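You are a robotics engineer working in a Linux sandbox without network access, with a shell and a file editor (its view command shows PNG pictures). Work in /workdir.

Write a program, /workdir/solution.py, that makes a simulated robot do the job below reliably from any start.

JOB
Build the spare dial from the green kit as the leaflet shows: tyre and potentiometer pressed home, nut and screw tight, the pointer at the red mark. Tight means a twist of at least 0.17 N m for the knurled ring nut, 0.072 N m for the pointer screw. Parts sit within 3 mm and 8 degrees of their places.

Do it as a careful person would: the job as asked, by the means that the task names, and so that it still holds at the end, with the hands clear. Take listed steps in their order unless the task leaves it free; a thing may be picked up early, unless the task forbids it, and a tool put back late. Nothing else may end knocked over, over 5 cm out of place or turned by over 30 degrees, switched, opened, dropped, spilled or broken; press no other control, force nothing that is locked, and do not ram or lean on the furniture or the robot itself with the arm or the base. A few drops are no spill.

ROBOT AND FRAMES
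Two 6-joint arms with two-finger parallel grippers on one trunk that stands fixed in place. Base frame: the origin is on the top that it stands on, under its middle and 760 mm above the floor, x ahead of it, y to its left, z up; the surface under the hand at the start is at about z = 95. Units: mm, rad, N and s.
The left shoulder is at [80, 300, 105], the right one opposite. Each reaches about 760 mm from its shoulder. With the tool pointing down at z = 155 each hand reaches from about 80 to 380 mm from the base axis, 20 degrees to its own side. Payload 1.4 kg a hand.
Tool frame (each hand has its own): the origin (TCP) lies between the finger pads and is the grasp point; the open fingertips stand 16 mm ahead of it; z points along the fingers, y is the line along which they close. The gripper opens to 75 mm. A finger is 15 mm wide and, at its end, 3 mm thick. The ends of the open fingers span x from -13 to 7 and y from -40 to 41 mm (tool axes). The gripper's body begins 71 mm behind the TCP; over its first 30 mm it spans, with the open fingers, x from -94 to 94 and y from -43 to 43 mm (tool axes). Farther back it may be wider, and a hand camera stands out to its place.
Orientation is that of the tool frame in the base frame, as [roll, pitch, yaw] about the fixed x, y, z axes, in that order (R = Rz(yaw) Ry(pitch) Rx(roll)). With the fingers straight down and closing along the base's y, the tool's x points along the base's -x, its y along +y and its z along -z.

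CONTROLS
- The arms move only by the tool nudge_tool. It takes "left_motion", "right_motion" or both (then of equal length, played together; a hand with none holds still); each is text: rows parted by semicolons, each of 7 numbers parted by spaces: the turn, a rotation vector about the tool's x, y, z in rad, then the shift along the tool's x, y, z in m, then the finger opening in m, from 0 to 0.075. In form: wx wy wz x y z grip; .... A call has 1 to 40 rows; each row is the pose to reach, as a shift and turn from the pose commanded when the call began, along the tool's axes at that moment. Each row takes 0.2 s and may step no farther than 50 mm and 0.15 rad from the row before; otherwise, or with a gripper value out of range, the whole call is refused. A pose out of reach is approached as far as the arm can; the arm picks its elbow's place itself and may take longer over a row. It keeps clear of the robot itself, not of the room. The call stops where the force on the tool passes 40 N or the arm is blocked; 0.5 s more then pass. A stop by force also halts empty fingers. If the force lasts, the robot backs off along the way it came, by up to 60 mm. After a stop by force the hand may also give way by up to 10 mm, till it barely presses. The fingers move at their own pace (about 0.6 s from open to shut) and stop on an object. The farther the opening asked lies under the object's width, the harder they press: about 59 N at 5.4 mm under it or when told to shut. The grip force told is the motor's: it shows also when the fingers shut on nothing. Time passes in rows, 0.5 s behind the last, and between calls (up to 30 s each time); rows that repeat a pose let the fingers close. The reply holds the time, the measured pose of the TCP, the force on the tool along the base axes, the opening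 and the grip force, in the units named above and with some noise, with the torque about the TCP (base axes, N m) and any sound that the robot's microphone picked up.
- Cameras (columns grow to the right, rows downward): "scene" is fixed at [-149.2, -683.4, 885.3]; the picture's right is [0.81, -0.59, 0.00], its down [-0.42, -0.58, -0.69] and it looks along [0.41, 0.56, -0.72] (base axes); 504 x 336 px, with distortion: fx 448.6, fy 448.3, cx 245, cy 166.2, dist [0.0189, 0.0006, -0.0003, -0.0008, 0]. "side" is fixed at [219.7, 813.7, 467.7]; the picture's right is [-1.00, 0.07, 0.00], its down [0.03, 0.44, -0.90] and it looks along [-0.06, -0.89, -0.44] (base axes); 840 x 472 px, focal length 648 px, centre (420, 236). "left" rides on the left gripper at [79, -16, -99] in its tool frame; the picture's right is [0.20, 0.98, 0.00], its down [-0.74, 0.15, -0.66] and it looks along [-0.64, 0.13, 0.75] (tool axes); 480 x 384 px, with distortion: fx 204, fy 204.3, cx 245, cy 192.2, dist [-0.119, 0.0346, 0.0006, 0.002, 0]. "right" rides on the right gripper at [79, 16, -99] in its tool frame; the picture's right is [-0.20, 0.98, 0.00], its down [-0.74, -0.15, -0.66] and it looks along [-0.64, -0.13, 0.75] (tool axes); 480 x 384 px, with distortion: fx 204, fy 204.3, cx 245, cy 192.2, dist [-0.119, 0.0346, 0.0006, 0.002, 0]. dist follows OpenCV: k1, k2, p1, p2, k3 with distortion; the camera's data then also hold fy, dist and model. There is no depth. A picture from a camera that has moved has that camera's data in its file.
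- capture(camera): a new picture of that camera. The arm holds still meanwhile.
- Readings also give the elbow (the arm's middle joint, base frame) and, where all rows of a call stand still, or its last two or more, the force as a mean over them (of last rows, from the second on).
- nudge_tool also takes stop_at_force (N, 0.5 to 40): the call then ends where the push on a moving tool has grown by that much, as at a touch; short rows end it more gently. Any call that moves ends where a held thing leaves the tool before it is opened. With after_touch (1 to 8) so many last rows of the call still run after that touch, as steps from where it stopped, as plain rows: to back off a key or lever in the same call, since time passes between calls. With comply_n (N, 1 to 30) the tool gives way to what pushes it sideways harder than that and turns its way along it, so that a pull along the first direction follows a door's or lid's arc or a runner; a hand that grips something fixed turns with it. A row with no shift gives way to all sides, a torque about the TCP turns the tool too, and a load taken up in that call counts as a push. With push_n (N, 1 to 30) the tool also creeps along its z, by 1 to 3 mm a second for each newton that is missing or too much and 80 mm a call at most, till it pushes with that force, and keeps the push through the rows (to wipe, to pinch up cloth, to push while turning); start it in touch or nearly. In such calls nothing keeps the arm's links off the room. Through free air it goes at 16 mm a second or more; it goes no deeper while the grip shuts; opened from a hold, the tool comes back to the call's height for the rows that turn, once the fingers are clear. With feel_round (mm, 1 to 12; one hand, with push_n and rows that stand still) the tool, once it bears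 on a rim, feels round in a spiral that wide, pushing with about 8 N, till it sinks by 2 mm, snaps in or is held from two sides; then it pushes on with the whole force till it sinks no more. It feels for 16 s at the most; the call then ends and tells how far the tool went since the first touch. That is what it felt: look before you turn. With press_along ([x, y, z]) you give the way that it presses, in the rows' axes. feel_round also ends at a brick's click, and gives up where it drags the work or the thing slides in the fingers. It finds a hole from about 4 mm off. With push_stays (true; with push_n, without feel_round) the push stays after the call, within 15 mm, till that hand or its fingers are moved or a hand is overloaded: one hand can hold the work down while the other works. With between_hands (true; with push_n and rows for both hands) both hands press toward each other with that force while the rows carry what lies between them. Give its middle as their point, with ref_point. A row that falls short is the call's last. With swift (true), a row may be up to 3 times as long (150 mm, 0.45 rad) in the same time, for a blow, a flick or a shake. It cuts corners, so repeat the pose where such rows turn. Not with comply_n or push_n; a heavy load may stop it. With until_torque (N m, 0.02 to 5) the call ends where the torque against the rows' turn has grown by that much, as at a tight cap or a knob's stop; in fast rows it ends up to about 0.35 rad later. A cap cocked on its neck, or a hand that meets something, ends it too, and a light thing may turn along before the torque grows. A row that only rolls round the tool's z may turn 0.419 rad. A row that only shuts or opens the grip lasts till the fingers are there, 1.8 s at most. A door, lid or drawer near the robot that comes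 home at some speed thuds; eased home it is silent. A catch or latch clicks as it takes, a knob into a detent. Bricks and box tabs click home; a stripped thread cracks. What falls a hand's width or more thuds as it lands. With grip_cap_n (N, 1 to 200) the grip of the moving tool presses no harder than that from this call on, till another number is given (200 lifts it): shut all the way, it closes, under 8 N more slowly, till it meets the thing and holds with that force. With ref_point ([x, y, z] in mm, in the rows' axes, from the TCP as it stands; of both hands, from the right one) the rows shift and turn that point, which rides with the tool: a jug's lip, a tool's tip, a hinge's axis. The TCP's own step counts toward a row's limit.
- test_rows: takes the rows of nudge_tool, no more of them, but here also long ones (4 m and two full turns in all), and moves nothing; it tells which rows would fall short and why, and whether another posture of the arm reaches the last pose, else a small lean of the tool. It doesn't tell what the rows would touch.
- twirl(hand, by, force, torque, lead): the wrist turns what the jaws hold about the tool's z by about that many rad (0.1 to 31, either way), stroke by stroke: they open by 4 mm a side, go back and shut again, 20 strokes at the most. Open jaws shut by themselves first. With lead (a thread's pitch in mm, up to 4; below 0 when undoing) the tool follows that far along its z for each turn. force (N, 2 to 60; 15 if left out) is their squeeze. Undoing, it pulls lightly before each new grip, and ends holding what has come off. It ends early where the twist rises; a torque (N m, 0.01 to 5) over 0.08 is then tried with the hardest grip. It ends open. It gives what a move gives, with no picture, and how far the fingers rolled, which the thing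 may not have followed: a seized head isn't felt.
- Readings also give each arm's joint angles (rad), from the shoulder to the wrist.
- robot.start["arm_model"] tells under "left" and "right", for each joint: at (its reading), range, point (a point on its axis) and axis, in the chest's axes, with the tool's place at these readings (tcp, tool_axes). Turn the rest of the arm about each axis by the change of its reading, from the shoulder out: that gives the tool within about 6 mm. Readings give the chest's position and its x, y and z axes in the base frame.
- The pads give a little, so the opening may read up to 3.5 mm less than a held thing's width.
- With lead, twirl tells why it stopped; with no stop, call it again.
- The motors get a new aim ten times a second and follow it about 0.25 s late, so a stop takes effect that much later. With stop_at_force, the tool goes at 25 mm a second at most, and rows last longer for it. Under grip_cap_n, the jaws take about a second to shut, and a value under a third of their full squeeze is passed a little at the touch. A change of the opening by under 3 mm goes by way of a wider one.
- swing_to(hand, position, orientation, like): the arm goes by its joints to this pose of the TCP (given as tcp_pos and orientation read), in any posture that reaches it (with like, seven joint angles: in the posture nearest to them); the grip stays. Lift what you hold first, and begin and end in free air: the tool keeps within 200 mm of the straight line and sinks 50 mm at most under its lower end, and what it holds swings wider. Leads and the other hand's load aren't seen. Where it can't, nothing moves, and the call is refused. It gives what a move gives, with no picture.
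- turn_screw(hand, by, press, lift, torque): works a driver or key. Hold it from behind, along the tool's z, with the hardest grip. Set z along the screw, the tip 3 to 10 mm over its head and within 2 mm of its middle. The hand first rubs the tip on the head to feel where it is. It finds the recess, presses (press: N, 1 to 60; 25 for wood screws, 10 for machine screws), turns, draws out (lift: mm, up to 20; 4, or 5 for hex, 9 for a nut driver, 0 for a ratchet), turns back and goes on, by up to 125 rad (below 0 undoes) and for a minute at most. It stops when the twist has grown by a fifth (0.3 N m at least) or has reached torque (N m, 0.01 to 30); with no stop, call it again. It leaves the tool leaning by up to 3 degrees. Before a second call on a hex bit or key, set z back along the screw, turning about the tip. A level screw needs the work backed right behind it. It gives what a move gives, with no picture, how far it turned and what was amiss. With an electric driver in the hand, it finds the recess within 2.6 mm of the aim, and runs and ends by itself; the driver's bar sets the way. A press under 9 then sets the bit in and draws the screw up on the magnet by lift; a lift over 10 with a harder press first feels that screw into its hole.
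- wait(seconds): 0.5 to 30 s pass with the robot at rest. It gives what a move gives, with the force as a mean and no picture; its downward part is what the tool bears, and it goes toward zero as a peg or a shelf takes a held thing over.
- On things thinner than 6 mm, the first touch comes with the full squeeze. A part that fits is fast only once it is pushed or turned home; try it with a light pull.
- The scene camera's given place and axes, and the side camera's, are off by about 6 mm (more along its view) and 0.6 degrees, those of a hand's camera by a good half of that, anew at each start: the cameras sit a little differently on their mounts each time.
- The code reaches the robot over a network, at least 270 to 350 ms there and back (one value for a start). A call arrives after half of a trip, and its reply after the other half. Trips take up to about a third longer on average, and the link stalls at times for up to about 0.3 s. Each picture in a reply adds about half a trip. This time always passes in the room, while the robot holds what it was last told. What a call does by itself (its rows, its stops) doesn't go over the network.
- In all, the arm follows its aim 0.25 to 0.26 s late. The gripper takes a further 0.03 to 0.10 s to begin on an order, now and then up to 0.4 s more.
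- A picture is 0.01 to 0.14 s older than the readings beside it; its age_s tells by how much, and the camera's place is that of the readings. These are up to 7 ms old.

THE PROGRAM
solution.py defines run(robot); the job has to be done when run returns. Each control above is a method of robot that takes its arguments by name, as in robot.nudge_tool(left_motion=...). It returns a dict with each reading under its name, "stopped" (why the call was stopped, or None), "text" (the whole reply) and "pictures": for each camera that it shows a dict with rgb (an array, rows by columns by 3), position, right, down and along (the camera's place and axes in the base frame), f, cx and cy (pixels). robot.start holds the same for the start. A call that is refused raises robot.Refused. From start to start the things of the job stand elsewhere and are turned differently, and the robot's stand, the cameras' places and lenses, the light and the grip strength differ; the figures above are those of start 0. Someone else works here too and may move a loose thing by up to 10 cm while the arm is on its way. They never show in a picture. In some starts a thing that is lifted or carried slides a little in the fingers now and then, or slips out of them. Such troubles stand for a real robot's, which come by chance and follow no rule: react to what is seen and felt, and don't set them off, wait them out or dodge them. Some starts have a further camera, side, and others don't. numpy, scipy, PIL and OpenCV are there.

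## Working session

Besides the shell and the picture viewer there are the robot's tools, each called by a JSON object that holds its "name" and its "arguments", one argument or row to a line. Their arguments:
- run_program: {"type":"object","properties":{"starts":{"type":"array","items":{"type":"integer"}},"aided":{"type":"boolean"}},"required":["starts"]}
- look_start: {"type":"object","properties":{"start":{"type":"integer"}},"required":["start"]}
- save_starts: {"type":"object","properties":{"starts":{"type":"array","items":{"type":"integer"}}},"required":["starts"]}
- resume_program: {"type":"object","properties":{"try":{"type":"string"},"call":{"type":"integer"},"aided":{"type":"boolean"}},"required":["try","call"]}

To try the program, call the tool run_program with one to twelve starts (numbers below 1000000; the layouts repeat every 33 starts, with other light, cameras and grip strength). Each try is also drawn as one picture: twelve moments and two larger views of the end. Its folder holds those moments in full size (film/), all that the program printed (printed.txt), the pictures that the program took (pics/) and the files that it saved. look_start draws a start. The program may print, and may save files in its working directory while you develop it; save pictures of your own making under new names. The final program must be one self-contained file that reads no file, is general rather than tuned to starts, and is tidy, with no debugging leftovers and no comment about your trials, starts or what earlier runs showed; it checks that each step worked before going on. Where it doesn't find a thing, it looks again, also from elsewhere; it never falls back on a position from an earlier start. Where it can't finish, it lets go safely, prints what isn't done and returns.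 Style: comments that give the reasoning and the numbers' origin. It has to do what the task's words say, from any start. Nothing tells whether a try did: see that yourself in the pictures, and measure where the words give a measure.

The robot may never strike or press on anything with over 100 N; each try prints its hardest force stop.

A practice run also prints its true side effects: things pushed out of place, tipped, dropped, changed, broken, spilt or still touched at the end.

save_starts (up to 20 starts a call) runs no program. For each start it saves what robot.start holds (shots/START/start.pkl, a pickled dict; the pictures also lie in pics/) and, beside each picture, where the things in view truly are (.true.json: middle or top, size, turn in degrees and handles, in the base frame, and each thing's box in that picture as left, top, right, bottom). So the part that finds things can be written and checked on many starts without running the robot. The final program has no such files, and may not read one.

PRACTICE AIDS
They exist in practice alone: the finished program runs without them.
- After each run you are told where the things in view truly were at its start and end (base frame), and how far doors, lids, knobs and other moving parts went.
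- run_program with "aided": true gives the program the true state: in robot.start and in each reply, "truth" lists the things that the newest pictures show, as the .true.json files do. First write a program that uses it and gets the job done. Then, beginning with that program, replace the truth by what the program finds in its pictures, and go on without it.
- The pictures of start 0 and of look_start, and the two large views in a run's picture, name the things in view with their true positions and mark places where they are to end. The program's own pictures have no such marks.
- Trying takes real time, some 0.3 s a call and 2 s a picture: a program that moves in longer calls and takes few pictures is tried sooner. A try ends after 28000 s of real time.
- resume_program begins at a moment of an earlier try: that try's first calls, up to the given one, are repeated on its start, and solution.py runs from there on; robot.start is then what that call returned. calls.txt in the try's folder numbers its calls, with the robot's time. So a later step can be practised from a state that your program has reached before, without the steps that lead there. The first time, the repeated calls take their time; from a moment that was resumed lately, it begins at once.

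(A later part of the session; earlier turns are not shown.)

```bash
cd /workdir; cat src/e_see.py src/f_cell.py
```

```text
# ---------------------------------------------------------------------------- seeing the parts

COLOURS = ['yellow', 'blue', 'red', 'green', 'dark', 'white']
# The board as the backdrop of the parts, set a little low so that it never hides their lower rims.
BACKDROP = Part('board', [box(*BOARD, 0, BOARD_TOP - 3, 'green')] + FITTINGS[1:], T=np.eye(4))
FAR = 420       # mm from the camera; beyond, a nut has too few pixels to be told from a pointer


def tints(c):
    """How much of each of the COLOURS a pixel has, so scaled that a step of 1 is beyond doubt."""
    R, G, B = np.moveaxis(c, -1, 0)
    total = R + G + B + 15
    light = np.log(total)
    return np.stack([(R + G - 2 * B) / total / 0.1, (B - G) / total / 0.05, (R - G) / total / 0.04,
                     (G - R) / total / 0.05, -light / 0.2, light / 0.08], -1)


def colour_cast(view):
    """The tints of grey in this picture: nearly all that is not green in it is grey."""
    c = view.img[::6, ::6].reshape(-1, 3)
    return np.median(tints(c[greenness(c) <= np.percentile(greenness(c), 40)]), 0)


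def first_hits(eye, P, part, T, others):
    """For rays from eye through P, in the frame of the part at T: at which multiple of its length
    each first meets a solid, and that solid's colour as a row of flags."""
    scene = [(solid, np.eye(4)) for solid in part.solids]
    for other in others:
        A = inv(other.T) @ T
        scene += [(solid, A) for solid in other.solids]
    hits = np.array([s.entry(apply(A, eye), (P - eye) @ A[:3, :3].T) for s, A in scene])
    hits[hits < 0] = np.inf
    palette = np.array([[solid.colour == c for c in COLOURS] for solid, _ in scene], float)
    return hits.min(0), palette[hits.argmin(0)] * np.isfinite(hits.min(0))[:, None]


class Outline:
    """The edges of a part at the pose T that a view shows, with the colours due on their sides."""

    def __init__(self, view, part, T, others=()):
        eye = apply(inv(T), view.T[:3, 3])
        px = norm(eye) / view.f[0]                      # the size of a pixel there, in mm
        P, D = joined([piece for solid in part.solids for piece in solid.edges(eye, 2.5 * px)])
        side = np.cross(P - eye, D)
        side *= 0.7 * px / (norm(side)[:, None] + 1e-9)
        first, colours = first_hits(eye, np.vstack([P, P - side, P + side]), part, T, others)
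        _, before, behind = colours.reshape(3, len(P), -1)
        uv, n = across(view, apply(T, P), D @ T[:3, :3].T)
        clear = first[:len(P)] > 1 - 0.4 / norm(eye)    # nothing lies before the edge
        k = clear & view.shows(uv - n) & view.shows(uv + n)
        self.view, self.P, self.D, self.due = view, P[k], D[k], (before - behind)[k]
        self.due /= np.maximum(np.abs(self.due).sum(1, keepdims=True), 1)
        self.coloured = self.due.any(1)
        self.in_sight = k.sum() / max(clear.sum(), 0.3 * len(P))

    def pixels(self, T):
        return across(self.view, apply(T, self.P), self.D @ T[:3, :3].T)

    def agrees(self, before, behind):
        """For colours of shape (edge points, any, 3): whether they step as they should."""
        step = ((tints(before) - tints(behind)) * self.due[:, None]).sum(-1)
        return ~self.coloured[:, None] | (step > 1)

    def marks(self, T, reach):
        """Edge points, and the pixels and normals of the edges found next to them."""
        uv, n = self.pixels(T)
        offset, strength = find_edges(self.view, uv, n, reach, self.agrees)
        uv = uv + offset[:, None] * n
        k = (strength > 0) & self.view.shows(uv)
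        return self.P[k], uv[k], n[k]

    def scores(self, T, shifts):
        """How well the picture bears the outline out when that is shifted by so many px: 0 to 1."""
        uv, n = self.pixels(T)
        before, behind = (self.view.colours((uv + 1.3 * s * n)[:, None] + shifts) for s in (-1, 1))
        strength = norm(before - behind) / (norm(before + behind) / 2 + 25)
        weight = np.where(self.coloured, 1, 0.4)
        return weight @ (np.minimum(strength / 0.15, 1) * self.agrees(before, behind)) / weight.sum()


def fit_part(views, part, T, cov, others=(), reaches=(3, 2), start=None):
    """The part's pose from its edges and a prior, and the share of its edges that were found."""
    outlines = []

    def measure(T, reach):
        outlines[:] = [o for o in (Outline(v, part, T, others) for v in views) if len(o.P)]
        marks = [(o.view, *o.marks(T, reach)) for o in outlines]

        def errors(T):
            return np.concatenate([[]] + [((view.project(apply(T, P)) - uv) * n).sum(1)
                                          for view, P, uv, n in marks])
        return errors, 0.9

    T, _, errors = fit_pose(T, cov, measure, reaches, start)
    return T, (np.abs(errors) < 0.8).sum() / max(sum(len(o.P) for o in outlines), 20)


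def slide_search(view, part, guesses, span, others=()):
    """The guesses, each slid level by up to span mm to where it fits best; the best first."""
    found = []
    for T in guesses:
        outline = Outline(view, part, T, others)
        if outline.in_sight > 0.4 and len(outline.P) > 10:
            middle = apply(T, outline.P.mean(0))
            step = 1.4 * norm(middle - view.T[:3, 3]) / view.f[0]
            r = np.arange(-(span // step), span // step + 1) * step
            ways = np.array([(x, y, 0) for x in r for y in r if np.hypot(x, y) <= span])
            scores = outline.scores(T, view.project(middle + ways) - view.project(middle))
            found.append((scores.max(), shifted(T, ways[scores.argmax()])))
    return [T for _, T in sorted(found, key=lambda f: -f[0])]


def likeness(view, part, T, others=()):
    """How well the part's colours lie where the pose T has them, and not round it: up to 1."""
    eye, hull = apply(inv(T), view.T[:3, 3]), part.hull
    middle = (hull.min(0) + hull.max(0)) / 2
    axes = view.T[:3, :2].T @ T[:3, :3]                 # the picture's, in the part's frame
    ray = (middle - eye) / norm(middle - eye)
    axes = np.linalg.qr((axes - np.outer(axes @ ray, ray)).T)[0].T
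    extent = (hull - middle) @ axes.T
    grid = np.meshgrid(*np.linspace(extent.min(0) - 6, extent.max(0) + 6, 40).T)
    P = middle + np.reshape(grid, (2, -1)).T @ axes
    uv = view.project(apply(T, P))
    k = view.shows(uv, 0)
    if k.sum() < 300:
        return 0.0
    due = first_hits(eye, P[k], part, T, others)[1]
    found = tints(view.colours(uv[k][None])[0]) - colour_cast(view)
    found[:, :2] = np.clip(found[:, :2] - 0.8, 0, 1.5)  # yellow and blue are there or not
    own = [i for i in (0, 1) if part.coloured(COLOURS[i])]
    own = own or [i for i in (3, 4, 5) if (i == 3 or part.coloured(COLOURS[i])) and due[:, i].std() > 0.1]
    fits = [np.mean((due[:, i] - due[:, i].mean()) * found[:, i])
            / (due[:, i].std() * found[:, i].std() + 1e-3) for i in own]
    return max(np.mean(fits or 0.6), 0)


def turned_by_red(views, part, T, others=()):
    """T turned about the part's axis to where its red mark or copper tab shows, and whether it was
    seen. Where the mark is hidden, it counts that it shows nowhere else."""
    mark = part.coloured('red')[0]
    P = np.array([(*p, mark.z1) for p in mark.outline])
    P = np.vstack([(2 * P + P.mean(0)) / 3, (P + np.roll(P, 1, 0) + P.mean(0)) / 3])
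    turns = np.arange(0, 360, 2) * DEG
    P = np.vstack([P @ rot(EZ * turn).T for turn in turns])
    plain = Part(part.name, [solid for solid in part.solids if solid is not mark])
    votes = np.full(len(turns), 1e-3)
    for view in views:
        uv = view.project(apply(T, P))
        seen = view.shows(uv) & (first_hits(apply(inv(T), view.T[:3, 3]), P, plain, T, others)[0] > 1)
        if seen.any():
            c = tints(view.colours(uv[None])[0])
            red = np.minimum(c[:, 2], c[:, 2] + 1 - 0.6 * c[:, 0])      # brass is not red
            red = red - max(np.percentile(red[seen], 70), colour_cast(view)[2])
            votes += (seen * np.clip(red - 0.4, -0.2, 2)).reshape(len(turns), -1).mean(1)
    peak = np.maximum(votes - 0.6 * votes.max(), 0) * (np.cos(turns - turns[votes.argmax()]) > 0.7)
    best = np.angle(peak @ np.exp(1j * turns) + 1e-9 * np.exp(1j * turns[votes.argmax()]))
    return T @ upright((0, 0, 0), best), votes.max()


def stands(T):
    return tilt_of(T) < 6 * DEG


def rested(part, T):
    """T raised or lowered until the part rests on the bench or the board."""
    rims = [np.linspace((*a, z), (*b, z), 5) for solid in part.solids for z in (solid.z0, solid.z1)
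            for a, b in zip(solid.outline, np.roll(solid.outline, 1, 0))]
    P = apply(T, np.vstack(rims + [(0, 0, 0)]))
    return shifted(T, EZ * (floor_under(P) - P[:, 2]).max())


def postures(part, fallen):
    """The ways in which a part may lie: upright, or else propped on an edge or on its side."""
    yaws = np.arange(0, 360, 20)
    if not fallen:
        return [rot(EZ * yaw * DEG) for yaw in (yaws if part.flats else [0])]
    leans = {'pointer': [(tilt, roll) for tilt in (20, 40) for roll in range(0, 360, 45)]
             + [(90, 0), (90, 90), (90, 270), (180, 0)],
             'potentiometer': [(90, 45), (90, 135)], 'screw': [(102, 0)], 'screwdriver': [(100, 0)],
             }.get(part.name, [(15, 0)])
    return [rot(EZ * yaw * DEG) @ rot(EX * tilt * DEG) @ rot(EZ * roll * DEG)
            for yaw in yaws for tilt, roll in leans]


def odd_spots(view, part, others):
    """Pixels where something stands out from bench or board that no known thing explains."""
    known = copy.copy(view)
    known.hidden = view.hidden.copy()
    for other in others:
        for solid in other.solids[other is BACKDROP:]:
            hide(known, apply(other.T, Part('', [solid]).hull), margin=1)
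    cell = 2.0
    grid = np.stack(np.broadcast_arrays(np.arange(-230, 160, cell)[:, None],
                                        np.arange(-400, 380, cell), BOARD_TOP), -1)
    uv = view.project(grid)
    c = view.colours(uv)
    odd = tints(c) - tints(cv2.medianBlur(c.astype(np.uint8), 51).astype(np.float32))
    odd = np.clip((odd[..., 0] if part.coloured('yellow') else norm(odd[..., 3:5])) - 0.8, 0, 3)
    odd = cv2.GaussianBlur((odd * known.shows(uv)).astype(np.float32), (0, 0),
                           part.solids[0].outline[:, 0].max() / 1.5 / cell)
    peaks = np.argwhere((odd == cv2.dilate(odd, np.ones((13, 13)))) & (odd > 0.15))
    peaks = [(i, j) for i, j in peaks if norm(grid[i, j] - view.T[:3, 3]) < FAR]
    return [uv[p] for p in sorted(peaks, key=lambda p: -odd[p])[:5]]


def refit(views, part, T, others, slack=4):
    """Fits a loose part from near T. Returns how well the newest view bears it out, up to 1, and
    the pose. One that stands is kept level and placed by the newest picture alone, so that the
    hand meets it as its own camera sees it."""
    if stands(T):
        cov = spread((slack, slack, 0.2), (0.1, 0.1, 15 if part.flats else 0.1))
        T, share = fit_part(views[-1:], part, upright(T[:3, 3], yaw_of(T)), cov, others)
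    else:
        T, share = fit_part(views, part, T, spread(3, 8), others, (4, 3, 2))
    return np.sqrt(share * likeness(views[-1], part, T, others)), T


def search(view, part, others, fallen):
    """The best match of a part anywhere on the bench in this view, given as by refit."""
    middle = part.hull.mean(0)
    best = (0, None)
    for uv in odd_spots(view, part, others):
        guesses = []
        for R in postures(part, fallen):
            T = pose(view.on_plane(uv, BOARD_TOP), R)
            for _ in range(2):
                at = apply(rested(part, T), middle)
                T = shifted(T, (view.on_plane(uv, at[2]) - at) * (1, 1, 0))
            guesses.append(rested(part, T))
        span = 8 + 0.3 * np.ptp(part.hull[:, 0])
        guesses = slide_search(view, part, guesses, span, others)[:24]
        for T in sorted(guesses, key=lambda T: -likeness(view, part, T, others))[:5 if fallen else 2]:
            for _ in range(2):
                quality, T = refit([view], part, rested(part, T), others)
            if quality > best[0] and abs(rested(part, T)[2, 3] - T[2, 3]) < 4:
                best = (quality, T)
    return best


def pivoting(hold, point, axis, degrees):
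    """The covariance of a pose that may turn by so much about an axis through one of its points."""
    way = np.r_[np.cross(axis, hold[:3, 3] - apply(hold, point)), axis]
    return np.outer(way, way) * (degrees * DEG) ** 2


def see_hold(view, part, hold):
    """The pose of a held part in the tool's frame, which is the view's.

    A part slides down by its weight or pivots between the pads. The fit is good to 1 mm and so is
    the pose known from gripping, so only a clear change counts. Washer and screw show too little.
    The driver rocks on the bulge of its handle, and stands out far enough for a fit to 0.3 mm."""
    if part.name in ('washer', 'screw'):
        return hold
    driver = part.name == 'screwdriver'
    middle = (0, 0, 78) if driver else part.grasp_point
    cov = spread((0.15, 0.15, 3), 0.2) + pivoting(hold, middle, EY, 4)
    if driver:
        cov += spread((1, 0.3, 0), (0, 0, 3)) + pivoting(hold, middle, EX, 2)
    fits = [fit_part([view], part, hold, cov, (), (6, 4, 3, 2)[1 - driver:], shifted(hold, z * EZ))
            for z in (0, 4, 8)]
    T, share = max(fits, key=lambda fit: fit[1] + 0.08 * (fit is fits[0]))
    slide, turn = (apply(T, middle) - apply(hold, middle))[2], norm(between(hold, T)[3:])
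    if share < 0.45 or not driver and slide < 2.2 and turn < 3.5 * DEG:
        return hold
    return T if driver else shifted(T, -min(slide, 0) * EZ)


# ---------------------------------------------------------------------------- room to move

# What stands round the board, in the kit's frame; triangulated from hand-camera pictures.
FLOOR = [box(-400, 600, -900, 325, -50, 0), box(*BOARD, 0, BOARD_TOP)]
FURNITURE = [box(-12, 330, -1100, -299, 78, 96), Round(18, 0, 80, at=(12, -325)),   # shelf, its leg
             box(5, 330, -1100, -400, 96, 125),                     # switch and wiring on the shelf
             box(130, 240, -370, -295, 96, 215),                    # battery
             box(200, 700, 400, 900, -200, 260)]                    # cabinet
FURNITURE += [box(130 + 0.78 * z, 400, -145, 275, z, z + 20) for z in range(0, 300, 20)]   # leaflet
SHELF = Part('shelf', FURNITURE[:2], T=np.eye(4))
RED_LEAD = np.vstack([line(a, b, 10, 0)[0] for a, b in (
    ((23, -400, 105), (28, -292, 98)), ((28, -292, 98), (64, -271, 89)),
    ((64, -271, 89), (112, -251, 107)), ((112, -251, 107), (140, -258, 160)),
    ((140, -258, 160), (150, -300, 205)))])

# The hand as balls (x, y, z, radius): one finger, with y from half the opening, and the rest.
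FINGER_BALLS = np.array([(x, y, z, r) for xs, y, z, r in (
    ((5, 0, -5), 1.4, 14, 1.8), ((5, -2, -10), 2, 8, 2.6), ((4, -6, -16), 2.8, 0, 3.4),
    ((3, -10, -24), 3.8, -11, 4.6), ((0, -18, -37), 8, -30, 9), ((-4, -30, -58), 12, -52, 13))
    for x in xs])
BODY_BALLS = np.array([(x, y, -86, 20) for x in (-75, -45, -15) for y in (-34, 0, 34)]
                      + [(30, 0, -112, 20), (-44, 0, -130, 36), (*WRIST, 48)])


def balls_of(hand, q, opening, load=True):
    """The arm at the readings q as balls in the kit's frame: the hand's, then the links'."""
    T = hand.true_pose(q)
    read, points, axes = hand.chain.forward(q)
    fingers = [(FINGER_BALLS + (0, opening / 2, 0, 0)) * (1, sign, 1, 1) for sign in (-1, 1)]
    own = np.vstack(fingers + [BODY_BALLS, (*hand.lens[:3, 3], 22)])
    own[:, :3] = apply(T, own[:, :3])
    if hand.held and load:
        P = apply(T @ hand.hold, hand.held.hull)
        own = np.vstack([own, np.c_[P, np.zeros(len(P))]])
    links = np.vstack([np.linspace(points[0] - (0, 0, 30), points[1], 2),      # base
                       np.linspace(points[1], points[2], 7)[1:],               # upper arm
                       np.linspace(points[2], points[3], 7)[1:], points[4]])   # forearm, wrist motor
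    links = np.vstack([apply(hand.base, links[:8]), apply(T @ inv(read), links[8:])])
    return own, np.c_[links, np.full(len(links), 42.0)]


def gap(a, b):
    """The least distance between two sets of balls."""
    return (norm(a[:, None, :3] - b[:, :3]) - a[:, 3:] - b[:, 3]).min()


class Cell:
    """Both arms and what they must keep clear of."""

    def __init__(self, robot, kit):
        self.robot = robot
        self.hands = [Hand(robot, side, kit) for side in ('left', 'right')]
        self.parts = kit_parts()            # those not yet mounted, and the driver
        self.dial = Part('dial', list(FOOT), T=np.eye(4))
        self.mast = [Round(50, 0, 700, at=inv(kit)[:2, 3])]     # the robot's own camera mast
        for part in self.parts:
            part.T = part.stand and upright(part.stand)

    def other(self, hand):
        return self.hands[hand is self.hands[0]]

    def things(self, *but):
        return [part for part in self.parts + [self.dial] if part.T is not None and part not in but]

    def clearance(self, P, but=()):
        """How far the points P are from the kit's fittings and parts. A lost one may still be there."""
        places = [(part, part.last if part.T is None else part.T) for part in self.parts + [self.dial]]
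        return np.min([distance(FITTINGS, P)] + [distance(part.solids, apply(inv(T), P))
                                                 for part, T in places if T is not None and part not in but], 0)

    def room(self, hand, qs, opening, but=(), alone=False):
        """For each of the readings qs: the gaps to small things, to the bench and to the rest.

        alone leaves out the hand's load, and all of the other arm but its base."""
        arms = [balls_of(hand, q, opening, not alone) for q in qs]
        balls = np.array([np.vstack([own, links[8:]]) for own, links in arms])
        P, radius = balls[..., :3], balls[..., 3]
        large = np.minimum(distance(FURNITURE + self.mast, P),
                           norm(P[..., None, :] - RED_LEAD).min(-1) - 4)
        large = (large - radius).min(1)
        other = self.other(hand)
        others = np.vstack(balls_of(other, other.q, other.width))
        for i, (own, links) in enumerate(arms):
            large[i] = min(large[i], gap(own, links[:6]),
                           gap(balls[i], others[-15:-13] if alone else others) - 15)
        return np.c_[(self.clearance(P, but) - radius).min(1),
                     (distance(FLOOR, P) - radius).min(1), large]

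    def rate(self, hand, T, way, opening, but=()):
        """How well the hand can come to the pose T from way (a vector) off: 0 for not at all, to 1."""
        q = hand.reading_for(T)
        off = None if q is None else hand.reading_for(hand.eased(shifted(T, way)), q)
        if off is None:
            return 0.0
        small, floor, large = self.room(hand, [q, (q + off) / 2, off], opening, but, True).min(0)
        leeway = min(hand.chain.leeway(q), hand.chain.leeway(off) + 0.05)
        # Full marks from 8 mm to small things, 24 mm to furniture and 0.25 rad to the joints' ends.
        return np.clip([(small - 0.5) / 7.5, (large - 6) / 18, (leeway - 0.03) / 0.22, 99 * floor],
                       0, 1).prod()

    def route(self, hand, goal, opening):
        """Joint readings to pass through on the way to goal, with a finger's breadth of room."""
        ends = self.room(hand, [hand.q, goal], opening)
        wanted = np.array([14, 14, 18.0])

        def free(a, b):
            qs = joint_steps(hand, a, b, 12)
            tips = np.array([hand.true_pose(q)[:3, 3] for q in [hand.q, goal] + qs])
            # Next to its ends the way may be as tight as they are.
            near = ends - 2 + 0.15 * norm(tips[2:, None] - tips[:2])[..., None]
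            return (self.room(hand, qs, opening) >= np.minimum(wanted, near.min(1))).all()

        if free(hand.q, goal):
            return [goal]
        leave, come = ([q for q in self.exits(hand, end) if free(end, q)] for end in (hand.q, goal))
        middle = hand.true_pose((hand.q + goal) / 2)
        detours = [hand.reading_for(pointing_down((x, y, z), heading_of(middle), pitch * DEG))
                   for z, pitch in ((130, 0), (180, 20)) for x in (-30, -100)
                   for y in middle[1, 3] + np.array([0, -80, 80])]
        length = lambda way: np.abs(np.diff([hand.q] + way, axis=0)).max(1).sum()
        for vias in ([[]], [[q] for q in detours if q is not None]):
            ways = [[a] + via + [b, goal] for a in leave for b in come for via in vias]
            for way in sorted(ways, key=length)[:60]:
                if all(free(a, b) for a, b in zip(way[:-2], way[1:-1])):
                    return way
        raise Trouble(f'the {hand.side} hand finds no free way')

    def exits(self, hand, q):
        """Readings over the pose of q, behind it, and toward the dial, where nothing hangs over."""
        T = hand.true_pose(q)
        out, ways = level(hand.bearing(T[:3, 3])), []
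        # The wrist's range ends at a height of 160 mm unless the tool leans outward.
        for z, back, lean in ((75, 0, 0), (105, 0, 0), (135, 0, 0), (135, 50, 0), (165, 10, 15),
                              (195, 30, 25)):
            if z > T[2, 3] + 10:
                ways.append(np.r_[(z - T[2, 3]) * EZ - back * out, np.cross(out, EZ) * lean * DEG])
        inward = -level(np.arctan2(T[1, 3], T[0, 3]))
        if norm(T[:2, 3]) > 180:
            ways += [np.r_[way, 0, 0, 0] for way in (-50 * T[:3, 2], 50 * inward, 70 * inward + 30 * EZ)]
        found = [hand.reading_for(moved(T, way), q) for way in ways]
        return [q] + [other for other in found if other is not None]

    def travel(self, hand, T, opening=OPEN):
        """Takes the hand to the true pose T round all obstacles, and empty fingers to opening."""
        goal = hand.reading_for(hand.eased(T))
        if goal is None:
            raise Trouble(f'the {hand.side} hand cannot reach a place')
        opening = hand.opening if hand.held else opening
        width = hand.width if hand.held else max(hand.width, opening)
        aims, at = [], hand.q
        for q in self.route(hand, goal, width):
            if q is not at:
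                aims += [hand.chain.forward(s)[0] for s in joint_steps(hand, at, q, 38)]
                aims.append(aims[-1])       # lest the arm, which trails, cut the corner
                at = q
        aims.pop()
        # The fingers change late, when nothing that they have let go of is between them any more.
        openings = [hand.opening] * (len(aims) - 4) + [opening] * min(4, len(aims))
        for k in range(0, len(aims), 40):
            if hand.send(aims[k:k + 40], openings[k:k + 40]):
                raise Trouble(f'the {hand.side} hand was stopped on its way')
        hand.trim()

    def park(self, hand):
        """Takes the hand out to its own side, where it is in nobody's way or light."""
        side = 1 if hand.side == 'left' else -1
        T = pointing_down(hand.shoulder * (1, 1, 0) + (140, side * 170, 150), side * 50 * DEG)
        if norm(hand.tool[:3, 3] - T[:3, 3]) > 40:
            self.travel(hand, T)

    def make_way(self, hand):
        """Parks the other hand, so that this one has the board to itself."""
        self.park(self.other(hand))


def joint_steps(hand, a, b, step):
    """Readings from a to b, so close that the tool goes about step mm, or 0.125 rad, at most."""
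    poses = [hand.chain.forward(q)[0] for q in np.linspace(a, b, 5)]
    ways = np.array([between(A, B) for A, B in zip(poses, poses[1:])])
    count = int(4 * max(norm(ways[:, :3]).max() / step, norm(ways[:, 3:]).max() / 0.125)) + 1
    return list(np.linspace(a, b, count + 1)[1:])
```

```bash
cd /workdir; cat src/g_find.py src/a_core.py; cat dev/rec.py
```

```text
# ---------------------------------------------------------------------------- looking round

# Tool poses (place, heading, pitch) whose pictures together show the board and the bench round it.
SURVEY = [((-60, -190, 175), 40, 10), ((-20, -140, 110), 60, 0),
          ((20, 100, 185), -20, 15), ((0, 40, 130), -30, 0)]
# Plain shapes first: what is found no longer misleads the search for the rest.
LOOSE = ['tyre', 'nut', 'potentiometer', 'pointer']


class Scout(Cell):
    """Keeps track of where the parts are."""

    def __init__(self, robot, kit):
        super().__init__(robot, kit)
        self.view = None        # the newest picture

    def look(self, hand):
        """A picture in which the board is found, and with it the hand's true pose."""
        self.view = hand.look()
        if not self.view.located:
            hand.doubt()
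            self.view = hand.look()
        return self.view

    def look_from(self, hand, T):
        """The view from the tool pose T; None if the hand cannot get there."""
        if hand.held or self.rate(hand, T, 0 * EZ, OPEN) == 0:
            return None
        try:
            self.make_way(hand)
            self.travel(hand, T)
        except Trouble as trouble:
            print(f'{trouble}; looking from elsewhere')
            return None
        return self.look(hand)

    def nearer_first(self, p):
        return sorted(self.hands, key=lambda hand: norm(hand.shoulder[:2] - p[:2]))

    def survey_views(self):
        for place, heading, pitch in SURVEY:
            for hand in self.nearer_first(np.array(place)):
                view = self.look_from(hand, pointing_down(place, heading * DEG, pitch * DEG))
                if view is not None:
                    yield view
                    break

    def views_round(self, p):
        """Pictures of the place p from three sides, then of the whole bench, then of its rim."""
        rim = [(x, y) for x in (-110, 60) for y in (-240, -80, 80, 240)]
        places = [p] + sorted(np.array(rim, float), key=lambda other: norm(other - p[:2]))
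        for place in places:
            for turn in (0, 70, -70) if place is p else (0,):
                tries = [(hand, back) for hand in self.nearer_first(place) for back in (30, -20, 80)]
                for hand, back in tries:
                    heading = hand.bearing(place) + turn * DEG
                    T = pointing_down((*place[:2], 135) - back * level(heading), heading)
                    view = self.look_from(hand, T)
                    if view is not None:
                        yield view
                        break
            if place is p:
                yield from self.survey_views()

    def backdrop(self, part):
        return [BACKDROP, SHELF] + self.things(part)

    def confirm(self, part, view):
        """Refines the part's pose from the view, or finds it gone. A view that cannot tell leaves it."""
        others = self.backdrop(part)
        near = norm(view.T[:3, 3] - part.T[:3, 3]) < 300
        if not (near and view.located and Outline(view, part, part.T, others).in_sight > 0.45):
            return False
        views, T = part.views[-3:] + (view,), part.T
        if part.stand and norm(T[:3, 3] - part.stand) < 4:
            quality, T = refit(views, part, upright(part.stand, yaw_of(T)), others, slack=0.7)
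        else:
            turns = np.array([0, -12, 12, -24, 24] if part.flats and stands(T) else [0]) * DEG
            guesses = slide_search(view, part, [T @ upright(0, turn) for turn in turns], 8, others)
            quality, T = max((refit(views, part, guess, others) for guess in [T] + guesses[:2]),
                             key=lambda found: found[0])
        if quality < part.proof:
            part.lose()
            return False
        part.T, part.views = T, views
        return True

    def search(self, part, views):
        """Takes the best match of the part in these views for its pose, if that is good enough."""
        others, best = self.backdrop(part), (part.proof, None, None)
        views = [view for view in views if view.located]
        for fallen in (False, True):
            for view in views:
                found = [search(view, part, others, fallen)]
                if part.stand and not fallen:
                    found.append(refit([view], part, upright(part.stand), others, slack=0.7))
                # With more freedom a fallen posture matches a little better by chance.
                best = max([best] + [(quality - 0.04 * fallen, T, view) for quality, T in found],
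                           key=lambda match: match[0])
            # A part across the board's rim may be propped on it and yet pass for a level one.
            if best[1] is not None and best[0] > part.proof + 0.1 and not on_rim(part, best[1]):
                break
        if best[1] is not None:
            part.T, part.views = best[1], (best[2],)
            for view in views:
                if view is not best[2] and likeness(view, part, part.T, others) > 0.5:
                    part.views = (view,) + part.views

    def orient(self, part):
        """Turns a part with a red mark as its pictures show. Tells whether they leave no doubt."""
        if not part.coloured('red') or not stands(part.T):
            return True
        T, votes = turned_by_red(part.views, part, part.T, self.backdrop(part))
        if part.flats:          # the flats tell the turn more finely, but for a quarter
            off = wrap(yaw_of(part.T) - yaw_of(T), 90 * DEG)
            T = T @ upright(0, off if abs(off) < 25 * DEG else 0)
        part.T = T
        return votes > 0.3

    def find(self, part):
        """Looks from one place after another until the part is seen, and how it is turned."""
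        if part.T is None and self.view is not None:
            self.search(part, [self.view])
        if part.T is not None and self.orient(part):
            return
        place = part.last if part.T is None else part.T
        for count, view in enumerate(self.views_round(np.zeros(3) if place is None else place[:3, 3])):
            if part.T is not None:
                self.confirm(part, view)
            if part.T is None:
                self.search(part, [view])
            if part.T is not None and (self.orient(part) or count >= 2):
                return
        raise Trouble(f'the {part.name} is nowhere to be seen')

    def survey(self):
        """Lifts both hands from where they start, and finds the parts that lie about."""
        for hand in self.hands:
            # Up, back and leaning outward: the hands start over the leaflet and the wiring.
            T = hand.tool
            out = level(hand.bearing(T[:3, 3]))
            back = min(100, norm(T[:2, 3] - hand.shoulder[:2]) - 200)
            hand.go(moved(T, np.r_[35 * EZ - back * out, np.cross(out, EZ) * 10 * DEG]))
        views = list(self.survey_views())
        for part in sorted((p for p in self.parts if not p.stand), key=lambda p: LOOSE.index(p.name)):
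            self.search(part, views)
        self.view = None


def on_rim(part, T):
    """Whether some of the part lies over the board and some beside it, or nearly so."""
    outside = box(*BOARD, 0, 0).sideways(apply(T, part.hull)[:, :2])
    return outside.min() < 6 and outside.max() > -6
import copy
from dataclasses import dataclass

import cv2
import numpy as np
from scipy.spatial.transform import Rotation

DEG = np.pi / 180
EX, EY, EZ = np.eye(3)


class Trouble(Exception):
    """A step that cannot be finished as things stand."""


# ---------------------------------------------------------------------------- geometry

def pose(p=(0, 0, 0), R=None):
    T = np.eye(4)
    T[:3, 3] = p
    if R is not None:
        T[:3, :3] = R
    return T


def inv(T):
    return pose(-T[:3, :3].T @ T[:3, 3], T[:3, :3].T)


def rot(v):
    return cv2.Rodrigues(np.asarray(v, float))[0]


def turn_of(R):
    return Rotation.from_matrix(R).as_rotvec()


def apply(T, P):
    return np.asarray(P, float) @ T[:3, :3].T + T[:3, 3]


def moved(T, x):
    """T shifted by x[:3] and turned about its own origin by x[3:], both in the outer frame."""
    return pose(T[:3, 3] + x[:3], rot(x[3:6]) @ T[:3, :3])


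def shifted(T, d):
    return pose(T[:3, 3] + d, T[:3, :3])


def between(A, B):
    """The x for which moved(A, x) is B."""
    return np.r_[B[:3, 3] - A[:3, 3], turn_of(B[:3, :3] @ A[:3, :3].T)]


def upright(p, yaw=0.0):
    return pose(p, rot(EZ * yaw))


def pointing_down(p, yaw=0.0, pitch=0.0):
    """A tool pose. Its camera looks toward the heading yaw; pitch tips the fingers that way."""
    return pose(p, rot(EZ * yaw) @ rot(-EY * pitch) @ np.diag([-1.0, 1, -1]))


def level(heading):
    return np.stack([np.cos(heading), np.sin(heading), 0 * heading], -1)


def yaw_of(T):
    return np.arctan2(T[1, 0] - T[0, 1], T[0, 0] + T[1, 1])


def heading_of(tool):
    return np.arctan2(-tool[0, 1], tool[1, 1])


def tilt_of(T):
    return np.arccos(np.clip(T[2, 2], -1, 1))


def wrap(a, period=2 * np.pi):
    return (a + period / 2) % period - period / 2


def norm(v):
    return np.linalg.norm(v, axis=-1)


def spread(shift, turn):
    """A pose's covariance from its deviations in mm and in degrees."""
    return np.diag(np.r_[np.ones(3) * shift, np.ones(3) * turn * DEG] ** 2)


# ---------------------------------------------------------------------------- pictures

class View:
    """A picture with its lens. T is the camera's pose, at first as the robot tells it."""

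    def __init__(self, picture):
        self.rgb = np.ascontiguousarray(picture['rgb'])
        self.img = cv2.GaussianBlur(self.rgb.astype(np.float32), (0, 0), 0.5)
        self.size = np.array(self.rgb.shape[1::-1])
        axes = np.array([picture['right'], picture['down'], picture['along']], float).T
        self.T = pose(picture['position'], Rotation.from_matrix(axes).as_matrix())
        self.f = np.array([picture['f'], picture.get('fy', picture['f'])], float)
        self.centre = np.array([picture['cx'], picture['cy']]) - 0.5
        self.dist = np.array(picture.get('dist', np.zeros(5)), float)
        self.hidden = np.zeros(self.rgb.shape[:2], np.uint8)   # pixels that show the gripper

    def project(self, P, T=None):
        T = self.T if T is None else T
        X = (np.asarray(P, float) - T[:3, 3]) @ T[:3, :3]
        depth = np.maximum(X[..., 2], 0.4 * norm(X[..., :2]) + 1e-6)   # behind: far off the picture
        x, y = X[..., 0] / depth, X[..., 1] / depth
        k1, k2, p1, p2, k3 = self.dist
        r2 = x * x + y * y
        k = 1 + r2 * (k1 + r2 * (k2 + r2 * k3))
        u = x * k + 2 * p1 * x * y + p2 * (r2 + 2 * x * x)
        v = y * k + p1 * (r2 + 2 * y * y) + 2 * p2 * x * y
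        return np.stack([u, v], -1) * self.f + self.centre

    def on_plane(self, uv, z):
        """Where the rays of these pixels meet the level plane at height z."""
        n = (np.asarray(uv, float) - self.centre) / self.f
        m = cv2.undistortPointsIter(n.reshape(-1, 1, 2), np.eye(3), self.dist, None, None,
                                    (cv2.TERM_CRITERIA_COUNT, 30, 0)).reshape(n.shape)
        ray = np.concatenate([m, np.ones(m.shape[:-1] + (1,))], -1) @ self.T[:3, :3].T
        return self.T[:3, 3] + ray * (z - self.T[2, 3]) / np.minimum(ray[..., 2:], -1e-6)

    def shows(self, uv, margin=3):
        inside = ((uv >= margin) & (uv <= self.size - 1 - margin)).all(-1)
        at = np.clip(np.round(uv), 0, self.size - 1).astype(int)
        return inside & (self.hidden[at[..., 1], at[..., 0]] == 0)

    def colours(self, uv, img=None):
        img = self.img if img is None else img
        flat = np.asarray(uv, np.float32).reshape(len(uv), -1, 2)
        out = cv2.remap(img, flat[..., 0], flat[..., 1], cv2.INTER_LINEAR,
                        borderMode=cv2.BORDER_REPLICATE)
        return out.reshape(np.shape(uv)[:-1] + img.shape[2:])


def greenness(c):
    """0.15 to 0.3 on the board in any light, about 0 on everything that touches it."""
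    return (c[..., 1] - c[..., 0]) / (c[..., 1] + c[..., 0] + 10)


def across(view, P, D, T=None):
    """The pixels of edge points P with tangents D, and their normals (to the right as seen)."""
    uv = view.project(P, T)
    t = view.project(P + 0.2 * D, T) - uv
    t /= norm(t)[:, None] + 1e-9
    return uv, np.stack([-t[:, 1], t[:, 0]], 1)


def find_edges(view, uv, n, reach, test=None):
    """Each pixel's offset along n to the best step of colour within reach, and that step's strength.

    test(before, behind) may rule steps out by the colours on their two sides."""
    s = np.arange(-reach - 2, reach + 2.01, 0.25)
    side = np.array([-1.0, 0, 1])[:, None] * np.stack([-n[:, 1], n[:, 0]], 1)[:, None, None]
    profile = view.colours(uv[:, None, None] + s[:, None, None] * n[:, None, None] + side).mean(2)
    step = norm(profile[:, 11:-5] - profile[:, 5:-11])             # over 1.5 px, the lens's blur
    before, behind, s = profile[:, :-16], profile[:, 16:], s[8:-8]
    strength = step / (norm(before + behind) / 2 + 25)
    good = strength > 0.035                                        # the grain gives up to 0.03
    good[:, [0, -1]] = False
    good[:, 1:-1] &= (step[:, 1:-1] >= step[:, :-2]) & (step[:, 1:-1] > step[:, 2:])
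    if test is not None:
        good &= test(before, behind)
    score = good * np.minimum(strength, 0.2) * np.exp(-0.5 * (s / (0.7 * reach)) ** 2)
    i, k = np.arange(len(uv)), np.clip(score.argmax(1), 1, len(s) - 2)
    a, b, c = step[i, k - 1], step[i, k], step[i, k + 1]
    offset = s[k] + 0.25 * np.clip(0.5 * (a - c) / np.minimum(a - 2 * b + c, -1e-6), -1, 1)
    return offset, strength[i, k] * good[i, k]


def fit_pose(prior, cov, measure, reaches, start=None):
    """The pose that agrees best with a prior and with marks found in pictures.

    measure(T, reach) gives a function of the pose that tells each mark's error in px, and the
    marks' deviations. Returns the pose, the information from the marks alone and their errors."""
    T = prior if start is None else start
    stiffness = np.linalg.inv(cov)
    probes = np.diag([0.05, 0.05, 0.05, 5e-4, 5e-4, 5e-4])
    for reach in reaches:
        errors, sigma = measure(T, reach)
        for _ in range(4):
            e = errors(T)
            J = np.stack([(errors(moved(T, d)) - e) / d.sum() for d in probes], 1)
            weight = 1 / (1 + (e / max(0.4, reach / 5)) ** 2) / (sigma * max(1, reach / 3)) ** 2
            info = J.T @ (J * weight[:, None])
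            T = moved(T, np.linalg.solve(info + stiffness,
                                         stiffness @ between(T, prior) - J.T @ (weight * e)))
    return T, info, errors(T)


def line(a, b, step=2.5, trim=1.0):
    """Points and tangents along a straight edge, without its very ends."""
    a, b = np.array(a, float), np.array(b, float)
    length = norm(b - a)
    along = np.linspace(trim, length - trim, max(2, int((length - 2 * trim) / step) + 1))
    return a + along[:, None] * (b - a) / length, np.tile((b - a) / length, (len(along), 1))


def joined(pieces):
    return [np.concatenate(column) for column in zip(*pieces)]


# ---- development only: records every call
import pickle, time, traceback
np.set_printoptions(precision=2, suppress=True, linewidth=170)
class Recorder:
    def __init__(s, robot):
        s.robot, s.start, s.Refused, s.log = robot, robot.start, robot.Refused, [dict(name='start', r=robot.start)]
        s.truth = {}; s.see(robot.start)
    def see(s, r):
        t = r.get('truth')
        if t:
            for x in (t['things'] if isinstance(t, dict) else t): s.truth[x['name']] = x
    def __getattr__(s, name):
        def call(**kw):
            r = getattr(s.robot, name)(**kw)
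            s.log.append(dict(name=name, kw=kw, r=r)); s.see(r)
            return r
        return call
    def mark(s, **kw): s.log[-1].update(kw)
    def save(s): pickle.dump(s.log, open('log.pkl', 'wb'))
def run(robot):
    global REC
    REC = Recorder(robot); t0 = time.time()
    try: main(REC)
    except Exception: traceback.print_exc(file=__import__('sys').stdout)
    finally:
        REC.save(); print('real', round(time.time()-t0), 'cpu', round(time.process_time()))
TN={'tyre':'small tyre','potentiometer':'spare potentiometer','nut':'knurled ring nut','pointer':'spare pointer knob','scale':'scale disc','washer':'dial washer','screw':'pointer screw'}
def true_place(t,name,ky):
    c=np.array(t['centre'])-[265,ky,0]; T=upright((c[0],c[1],t['foot_top_z'][0]),(t['yaw']+90)*DEG)
    return T@pose({'pointer':(0,-12.5,0),'potentiometer':(-3,0,0)}.get(name,(0,0,0)))
def extra(r):
    return ' / '.join(l for l in r['text'].split('\n') if not l.startswith(('left','right','chest','time','stops so')))
class _P(pickle.Pickler):
    def persistent_id(s, o): return 'robot' if isinstance(o, Recorder) else o.__name__ if isinstance(o, type) and o.__name__ in globals() and o.__module__ == __name__ else None
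class _U(pickle.Unpickler):
    def persistent_load(s, k): return REC if k == 'robot' else globals()[k]
def checkpoint(name, obj):
    _P(open(f'cp_{name}.pkl', 'wb')).dump((obj, REC.truth)); print(f'[{name} at call {len(REC.log)-1}]')
def restore(path):
    obj, REC.truth = _U(open(path, 'rb')).load(); return obj
```

```bash
cd /workdir; ls runs | tail -20; cat runs/017*/printed.txt; cat dev/lg.py; cat dev/sim.py; cat dev/ed.py
```

```text
007_start14
007_start16
007_start3
007_start31
008_start14
009_start14
010_start0
010_start14
010_start27
010_start8
011_start0
011_start14
011_start2
011_start5
012_start14
013_start14
014_start14
015_start14
016_start14
017_start14
8 tighten the screw @0 t430
  [hold] 16 [-0.68 -0.55  3.02  0.26 -0.81 -0.49]
  take l hd12 tilt0 w29.0 hold [ 0.55 -0.36 18.35]
  bit21 0.07 S turn1.69 [-1.1  1.9 90.5] tilt1 F-0.9 M0.01 [ 0.1 -0.4 60.3] 165.0 75.0 -91.0
  bit22 0.08 - turn0.70 [-1.2 -0.9 86.4] tilt2 F9.2 M0.01 [ 0.1 -0.4 60.3] 111.0 75.0 -90.0
  bit23 0.11 - turn-0.29 [-0.6 -0.1 85.2] tilt1 F9.1 M0.03 [ 0.1 -0.4 60.3] 108.0 75.0 -90.0
  bit24 0.14 - turn-1.28 [ 1.3  0.6 85.7] tilt1 F9.2 M0.05 [ 0.1 -0.4 60.3] 52.0 75.0 -90.0
  bit25 0.18 - turn-1.89 [ 2.2  0.5 85.7] tilt2 F8.7 M0.03 [ 0.1 -0.4 60.3] 16.0 75.0 -90.0
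  bit26 0.24 - turn-1.89 [ 2.2  0.3 85.6] tilt2 F8.1 M-0.04 [ 0.1 -0.4 60.3] 16.0 75.0 -90.0
  bit27 0.32 - turn-1.89 [ 2.2  0.3 85.6] tilt2 F8.5 M0.01 [ 0.1 -0.4 60.3] 17.0 75.0 -90.0
9 put the screwdriver back @28 t505
  lower37 hd12 [-0.4 -0.2 12.4] S
real 233 cpu 5
exec(open('fixed.py').read())
def lg(run,a,b,rows=False):
    L=pickle.load(open(f'/workdir/runs/{run}/log.pkl','rb'))
    for i in range(a,min(b+1,len(L))):
        e=L[i]; r=e['r']
        if e['name']=='capture': print(i,'look',e.get('tag'),e.get('located'),e['tool'][:3,3] if 'tool' in e else ''); continue
        kw=dict(e['kw']); side=e.get('side') or kw.get('hand') or 'left'; m=kw.pop(side+'_motion','').split(';'); kw.pop('press_along',0)
        last=np.array(m[-1].split(),float) if m[0] else np.zeros(7)
        print(i,e['name'][:6],e.get('fn'),side[0],len(m),'rows to',np.r_[last[:3]*57,last[3:]*1000].round(1),kw or '','| tool',e['tool'][:3,3].round(1) if 'tool' in e else '','w',r[side+'_width'],'F',r[side+'_force'],'Mz',r[side+'_moment'][2],f"t{r['time']}",extra(r)[:int(os.environ.get('W',110))])
    return L
if __name__=='__main__': lg(sys.argv[1],int(sys.argv[2]),int(sys.argv[3]))
"""A kinematic stand-in for the robot, to catch bugs before a run: no physics, perception from the truth."""
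import pickle,sys,json,glob,numpy as np,os,types,io,contextlib,time
os.makedirs('/tmp/simcwd',exist_ok=True); os.chdir('/tmp/simcwd')
sys.path.insert(0,'/workdir'); import solution as S
from scipy.spatial.transform import Rotation
from solution import *
TN={'tyre':'small tyre','potentiometer':'spare potentiometer','nut':'knurled ring nut','pointer':'spare pointer knob'}
POSES=pickle.load(open('/workdir/dev/poses.pkl','rb')) if os.path.exists('/workdir/dev/poses.pkl') else {}
class Sim:
    class Refused(Exception): pass
    def __init__(s,n):
        s.start=pickle.load(open(f'/workdir/shots/{n}/start.pkl','rb'))
        tr={t['name']:t for f in glob.glob(f'/workdir/shots/{n}/pics/*.true.json') for t in json.load(open(f))['things']}
        s.ky=ky=tr['scale disc']['centre'][1]-118; s.W={}
        for p in kit_parts():
            if p.stand: s.W[p.name]=upright(p.stand); continue
            t=tr.get(TN[p.name])
            if t is None: s.W[p.name]=upright((30,-170 if p.name=='nut' else 170,12)); print('  (no truth for',p.name,')'); continue
            c=np.array(t['centre'])-[265,ky,0]; T=upright((c[0],c[1],t['foot_top_z'][0]),(t['yaw']+90)*DEG)@pose({'pointer':(0,-12.5,0),'potentiometer':(-3,0,0)}.get(p.name,(0,0,0)))
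            if t['tilt']>60: T=rested(p,pose((c[0],c[1]-30,0),rot(-EX*90*DEG)@rot(EZ*45*DEG)))
            elif t['tilt']>6: T=rested(p,T@pose(R=rot(EX*t['tilt']*DEG)))
            s.W[p.name]=POSES.get((n,p.name),T)
        s.r={k:v for k,v in s.start.items() if k not in('pictures','truth')}; s.ch={k:Chain(s.start,k) for k in('left','right')}; s.calls=0; s.pics=0; s.turns=0
    def nudge_tool(s,**kw):
        s.r=dict(s.r,stopped=None,text='',heard=''); s.calls+=1
        for k in s.ch:
            if k+'_motion' not in kw: continue
            A=pose(s.r[k+'_tcp_pos'],Rotation.from_euler('xyz',s.r[k+'_orientation']).as_matrix()); q=np.array(s.r[k+'_joint angles'])[JOINTS]; last=A
            rows=kw[k+'_motion'].split(';'); assert len(rows)<=40; m=3 if kw.get('swift') else 1
            for row in rows:
                v=np.array(row.split(),float); T=A@pose(v[3:6]*1000,rot(v[:3])); d=between(last,T); last=T
                assert norm(d[:3])<=50*m and norm(d[3:])<=.15*m,('step',d); q=s.ch[k].inverse(T,q); assert q is not None
            if 'stop_at_force' in kw and v[6]==0: T=shifted(T,(14 if kw['stop_at_force']<10 else 55)*EZ); s.r['stopped']='force'
            s.r[k+'_tcp_pos']=T[:3,3]; s.r[k+'_orientation']=Rotation.from_matrix(T[:3,:3]).as_euler('xyz'); s.r[k+'_joint angles']=np.insert(q,2,0)
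            s.r[k+'_width']=max(v[6]*1000,s.part.width if hasattr(s,'part') else 0); s.r[k+'_moment']=[0,0,0]
            if 'until_torque' in kw:
                s.turns+=1
                if s.turns>2: s.r['stopped']='torque'; s.r[k+'_moment']=[0,0,kw['until_torque']]
            if kw.get('stop_at_force',0)>10: s.r['text']='heard: snap'; s.r['heard']='snap'
            s.r['time']+=.8+.2*len(rows)
        return s.r
    def turn_screw(s,**k): return dict(s.r,text='stopped: the twist reached the torque',stopped='the twist reached the torque')
def look(h):
    R.pics+=1; R.r['time']+=.6; return types.SimpleNamespace(located=True,tool=h.tool,T=h.tool@h.lens)
def seen(j,p,v):
    p.T=R.W[p.name]; p.views=(0,); return True
take0,let0=Handler.take,Handler.let_go
def take(j,p):
    R.part=p; h=take0(j,p); LOG.append(f'{p.name[:3]}:{h.side[0]}{heading_of(h.tool)/DEG:.0f}'+(f'/{np.arccos(-h.tool[2,2])/DEG:.0f}' if h.tool[2,2]>-.99 else '')); return h
def let(j,h):
    p=h.held; R.W[p.name]=upright((*h.load[:2,3],12),yaw_of(h.load)); LOG[-1]+=f'>{heading_of(h.tool)/DEG:.0f}'+(f'@{h.load[0,3]:.0f},{h.load[1,3]:.0f}' if norm(h.load[:2,3])>9 else ''); let0(j,h)
Hand.look=look; Scout.confirm=Scout.search=seen; Scout.orient=lambda j,p:True; Handler.see_dial=lambda j,v:None; Job.check_seat=lambda *a:None; Handler.take=take; Handler.let_go=let
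for n in sys.argv[1:]:
    R=Sim(int(n)); LOG=[]; t0=time.time()
    job=Job(R,upright((265,R.ky,0)))
    try:
        job.survey()
        for name,step,part in job.steps(): R.part=part; job.persist(step,part)
        for h in job.hands: job.park(h)
    except Trouble as t: print('  FAILED',name,t)
    print('==',n,R.calls,R.pics,f"{R.r['time']:.0f}s cpu{time.time()-t0:.0f}",*LOG,flush=True)
def sub(p,*pairs):
    p='/workdir/'+p; s=open(p).read()
    for a,b in zip(pairs[::2],pairs[1::2]):
        assert a in s,(p,a); s=s.replace(a,b)
    open(p,'w').write(s)
def cut(p,a,b,new):
    p='/workdir/'+p; s=open(p).read(); i=s.index(a); j=s.index(b,i) if b else len(s)
    open(p,'w').write(s[:i]+new+s[j:])
```

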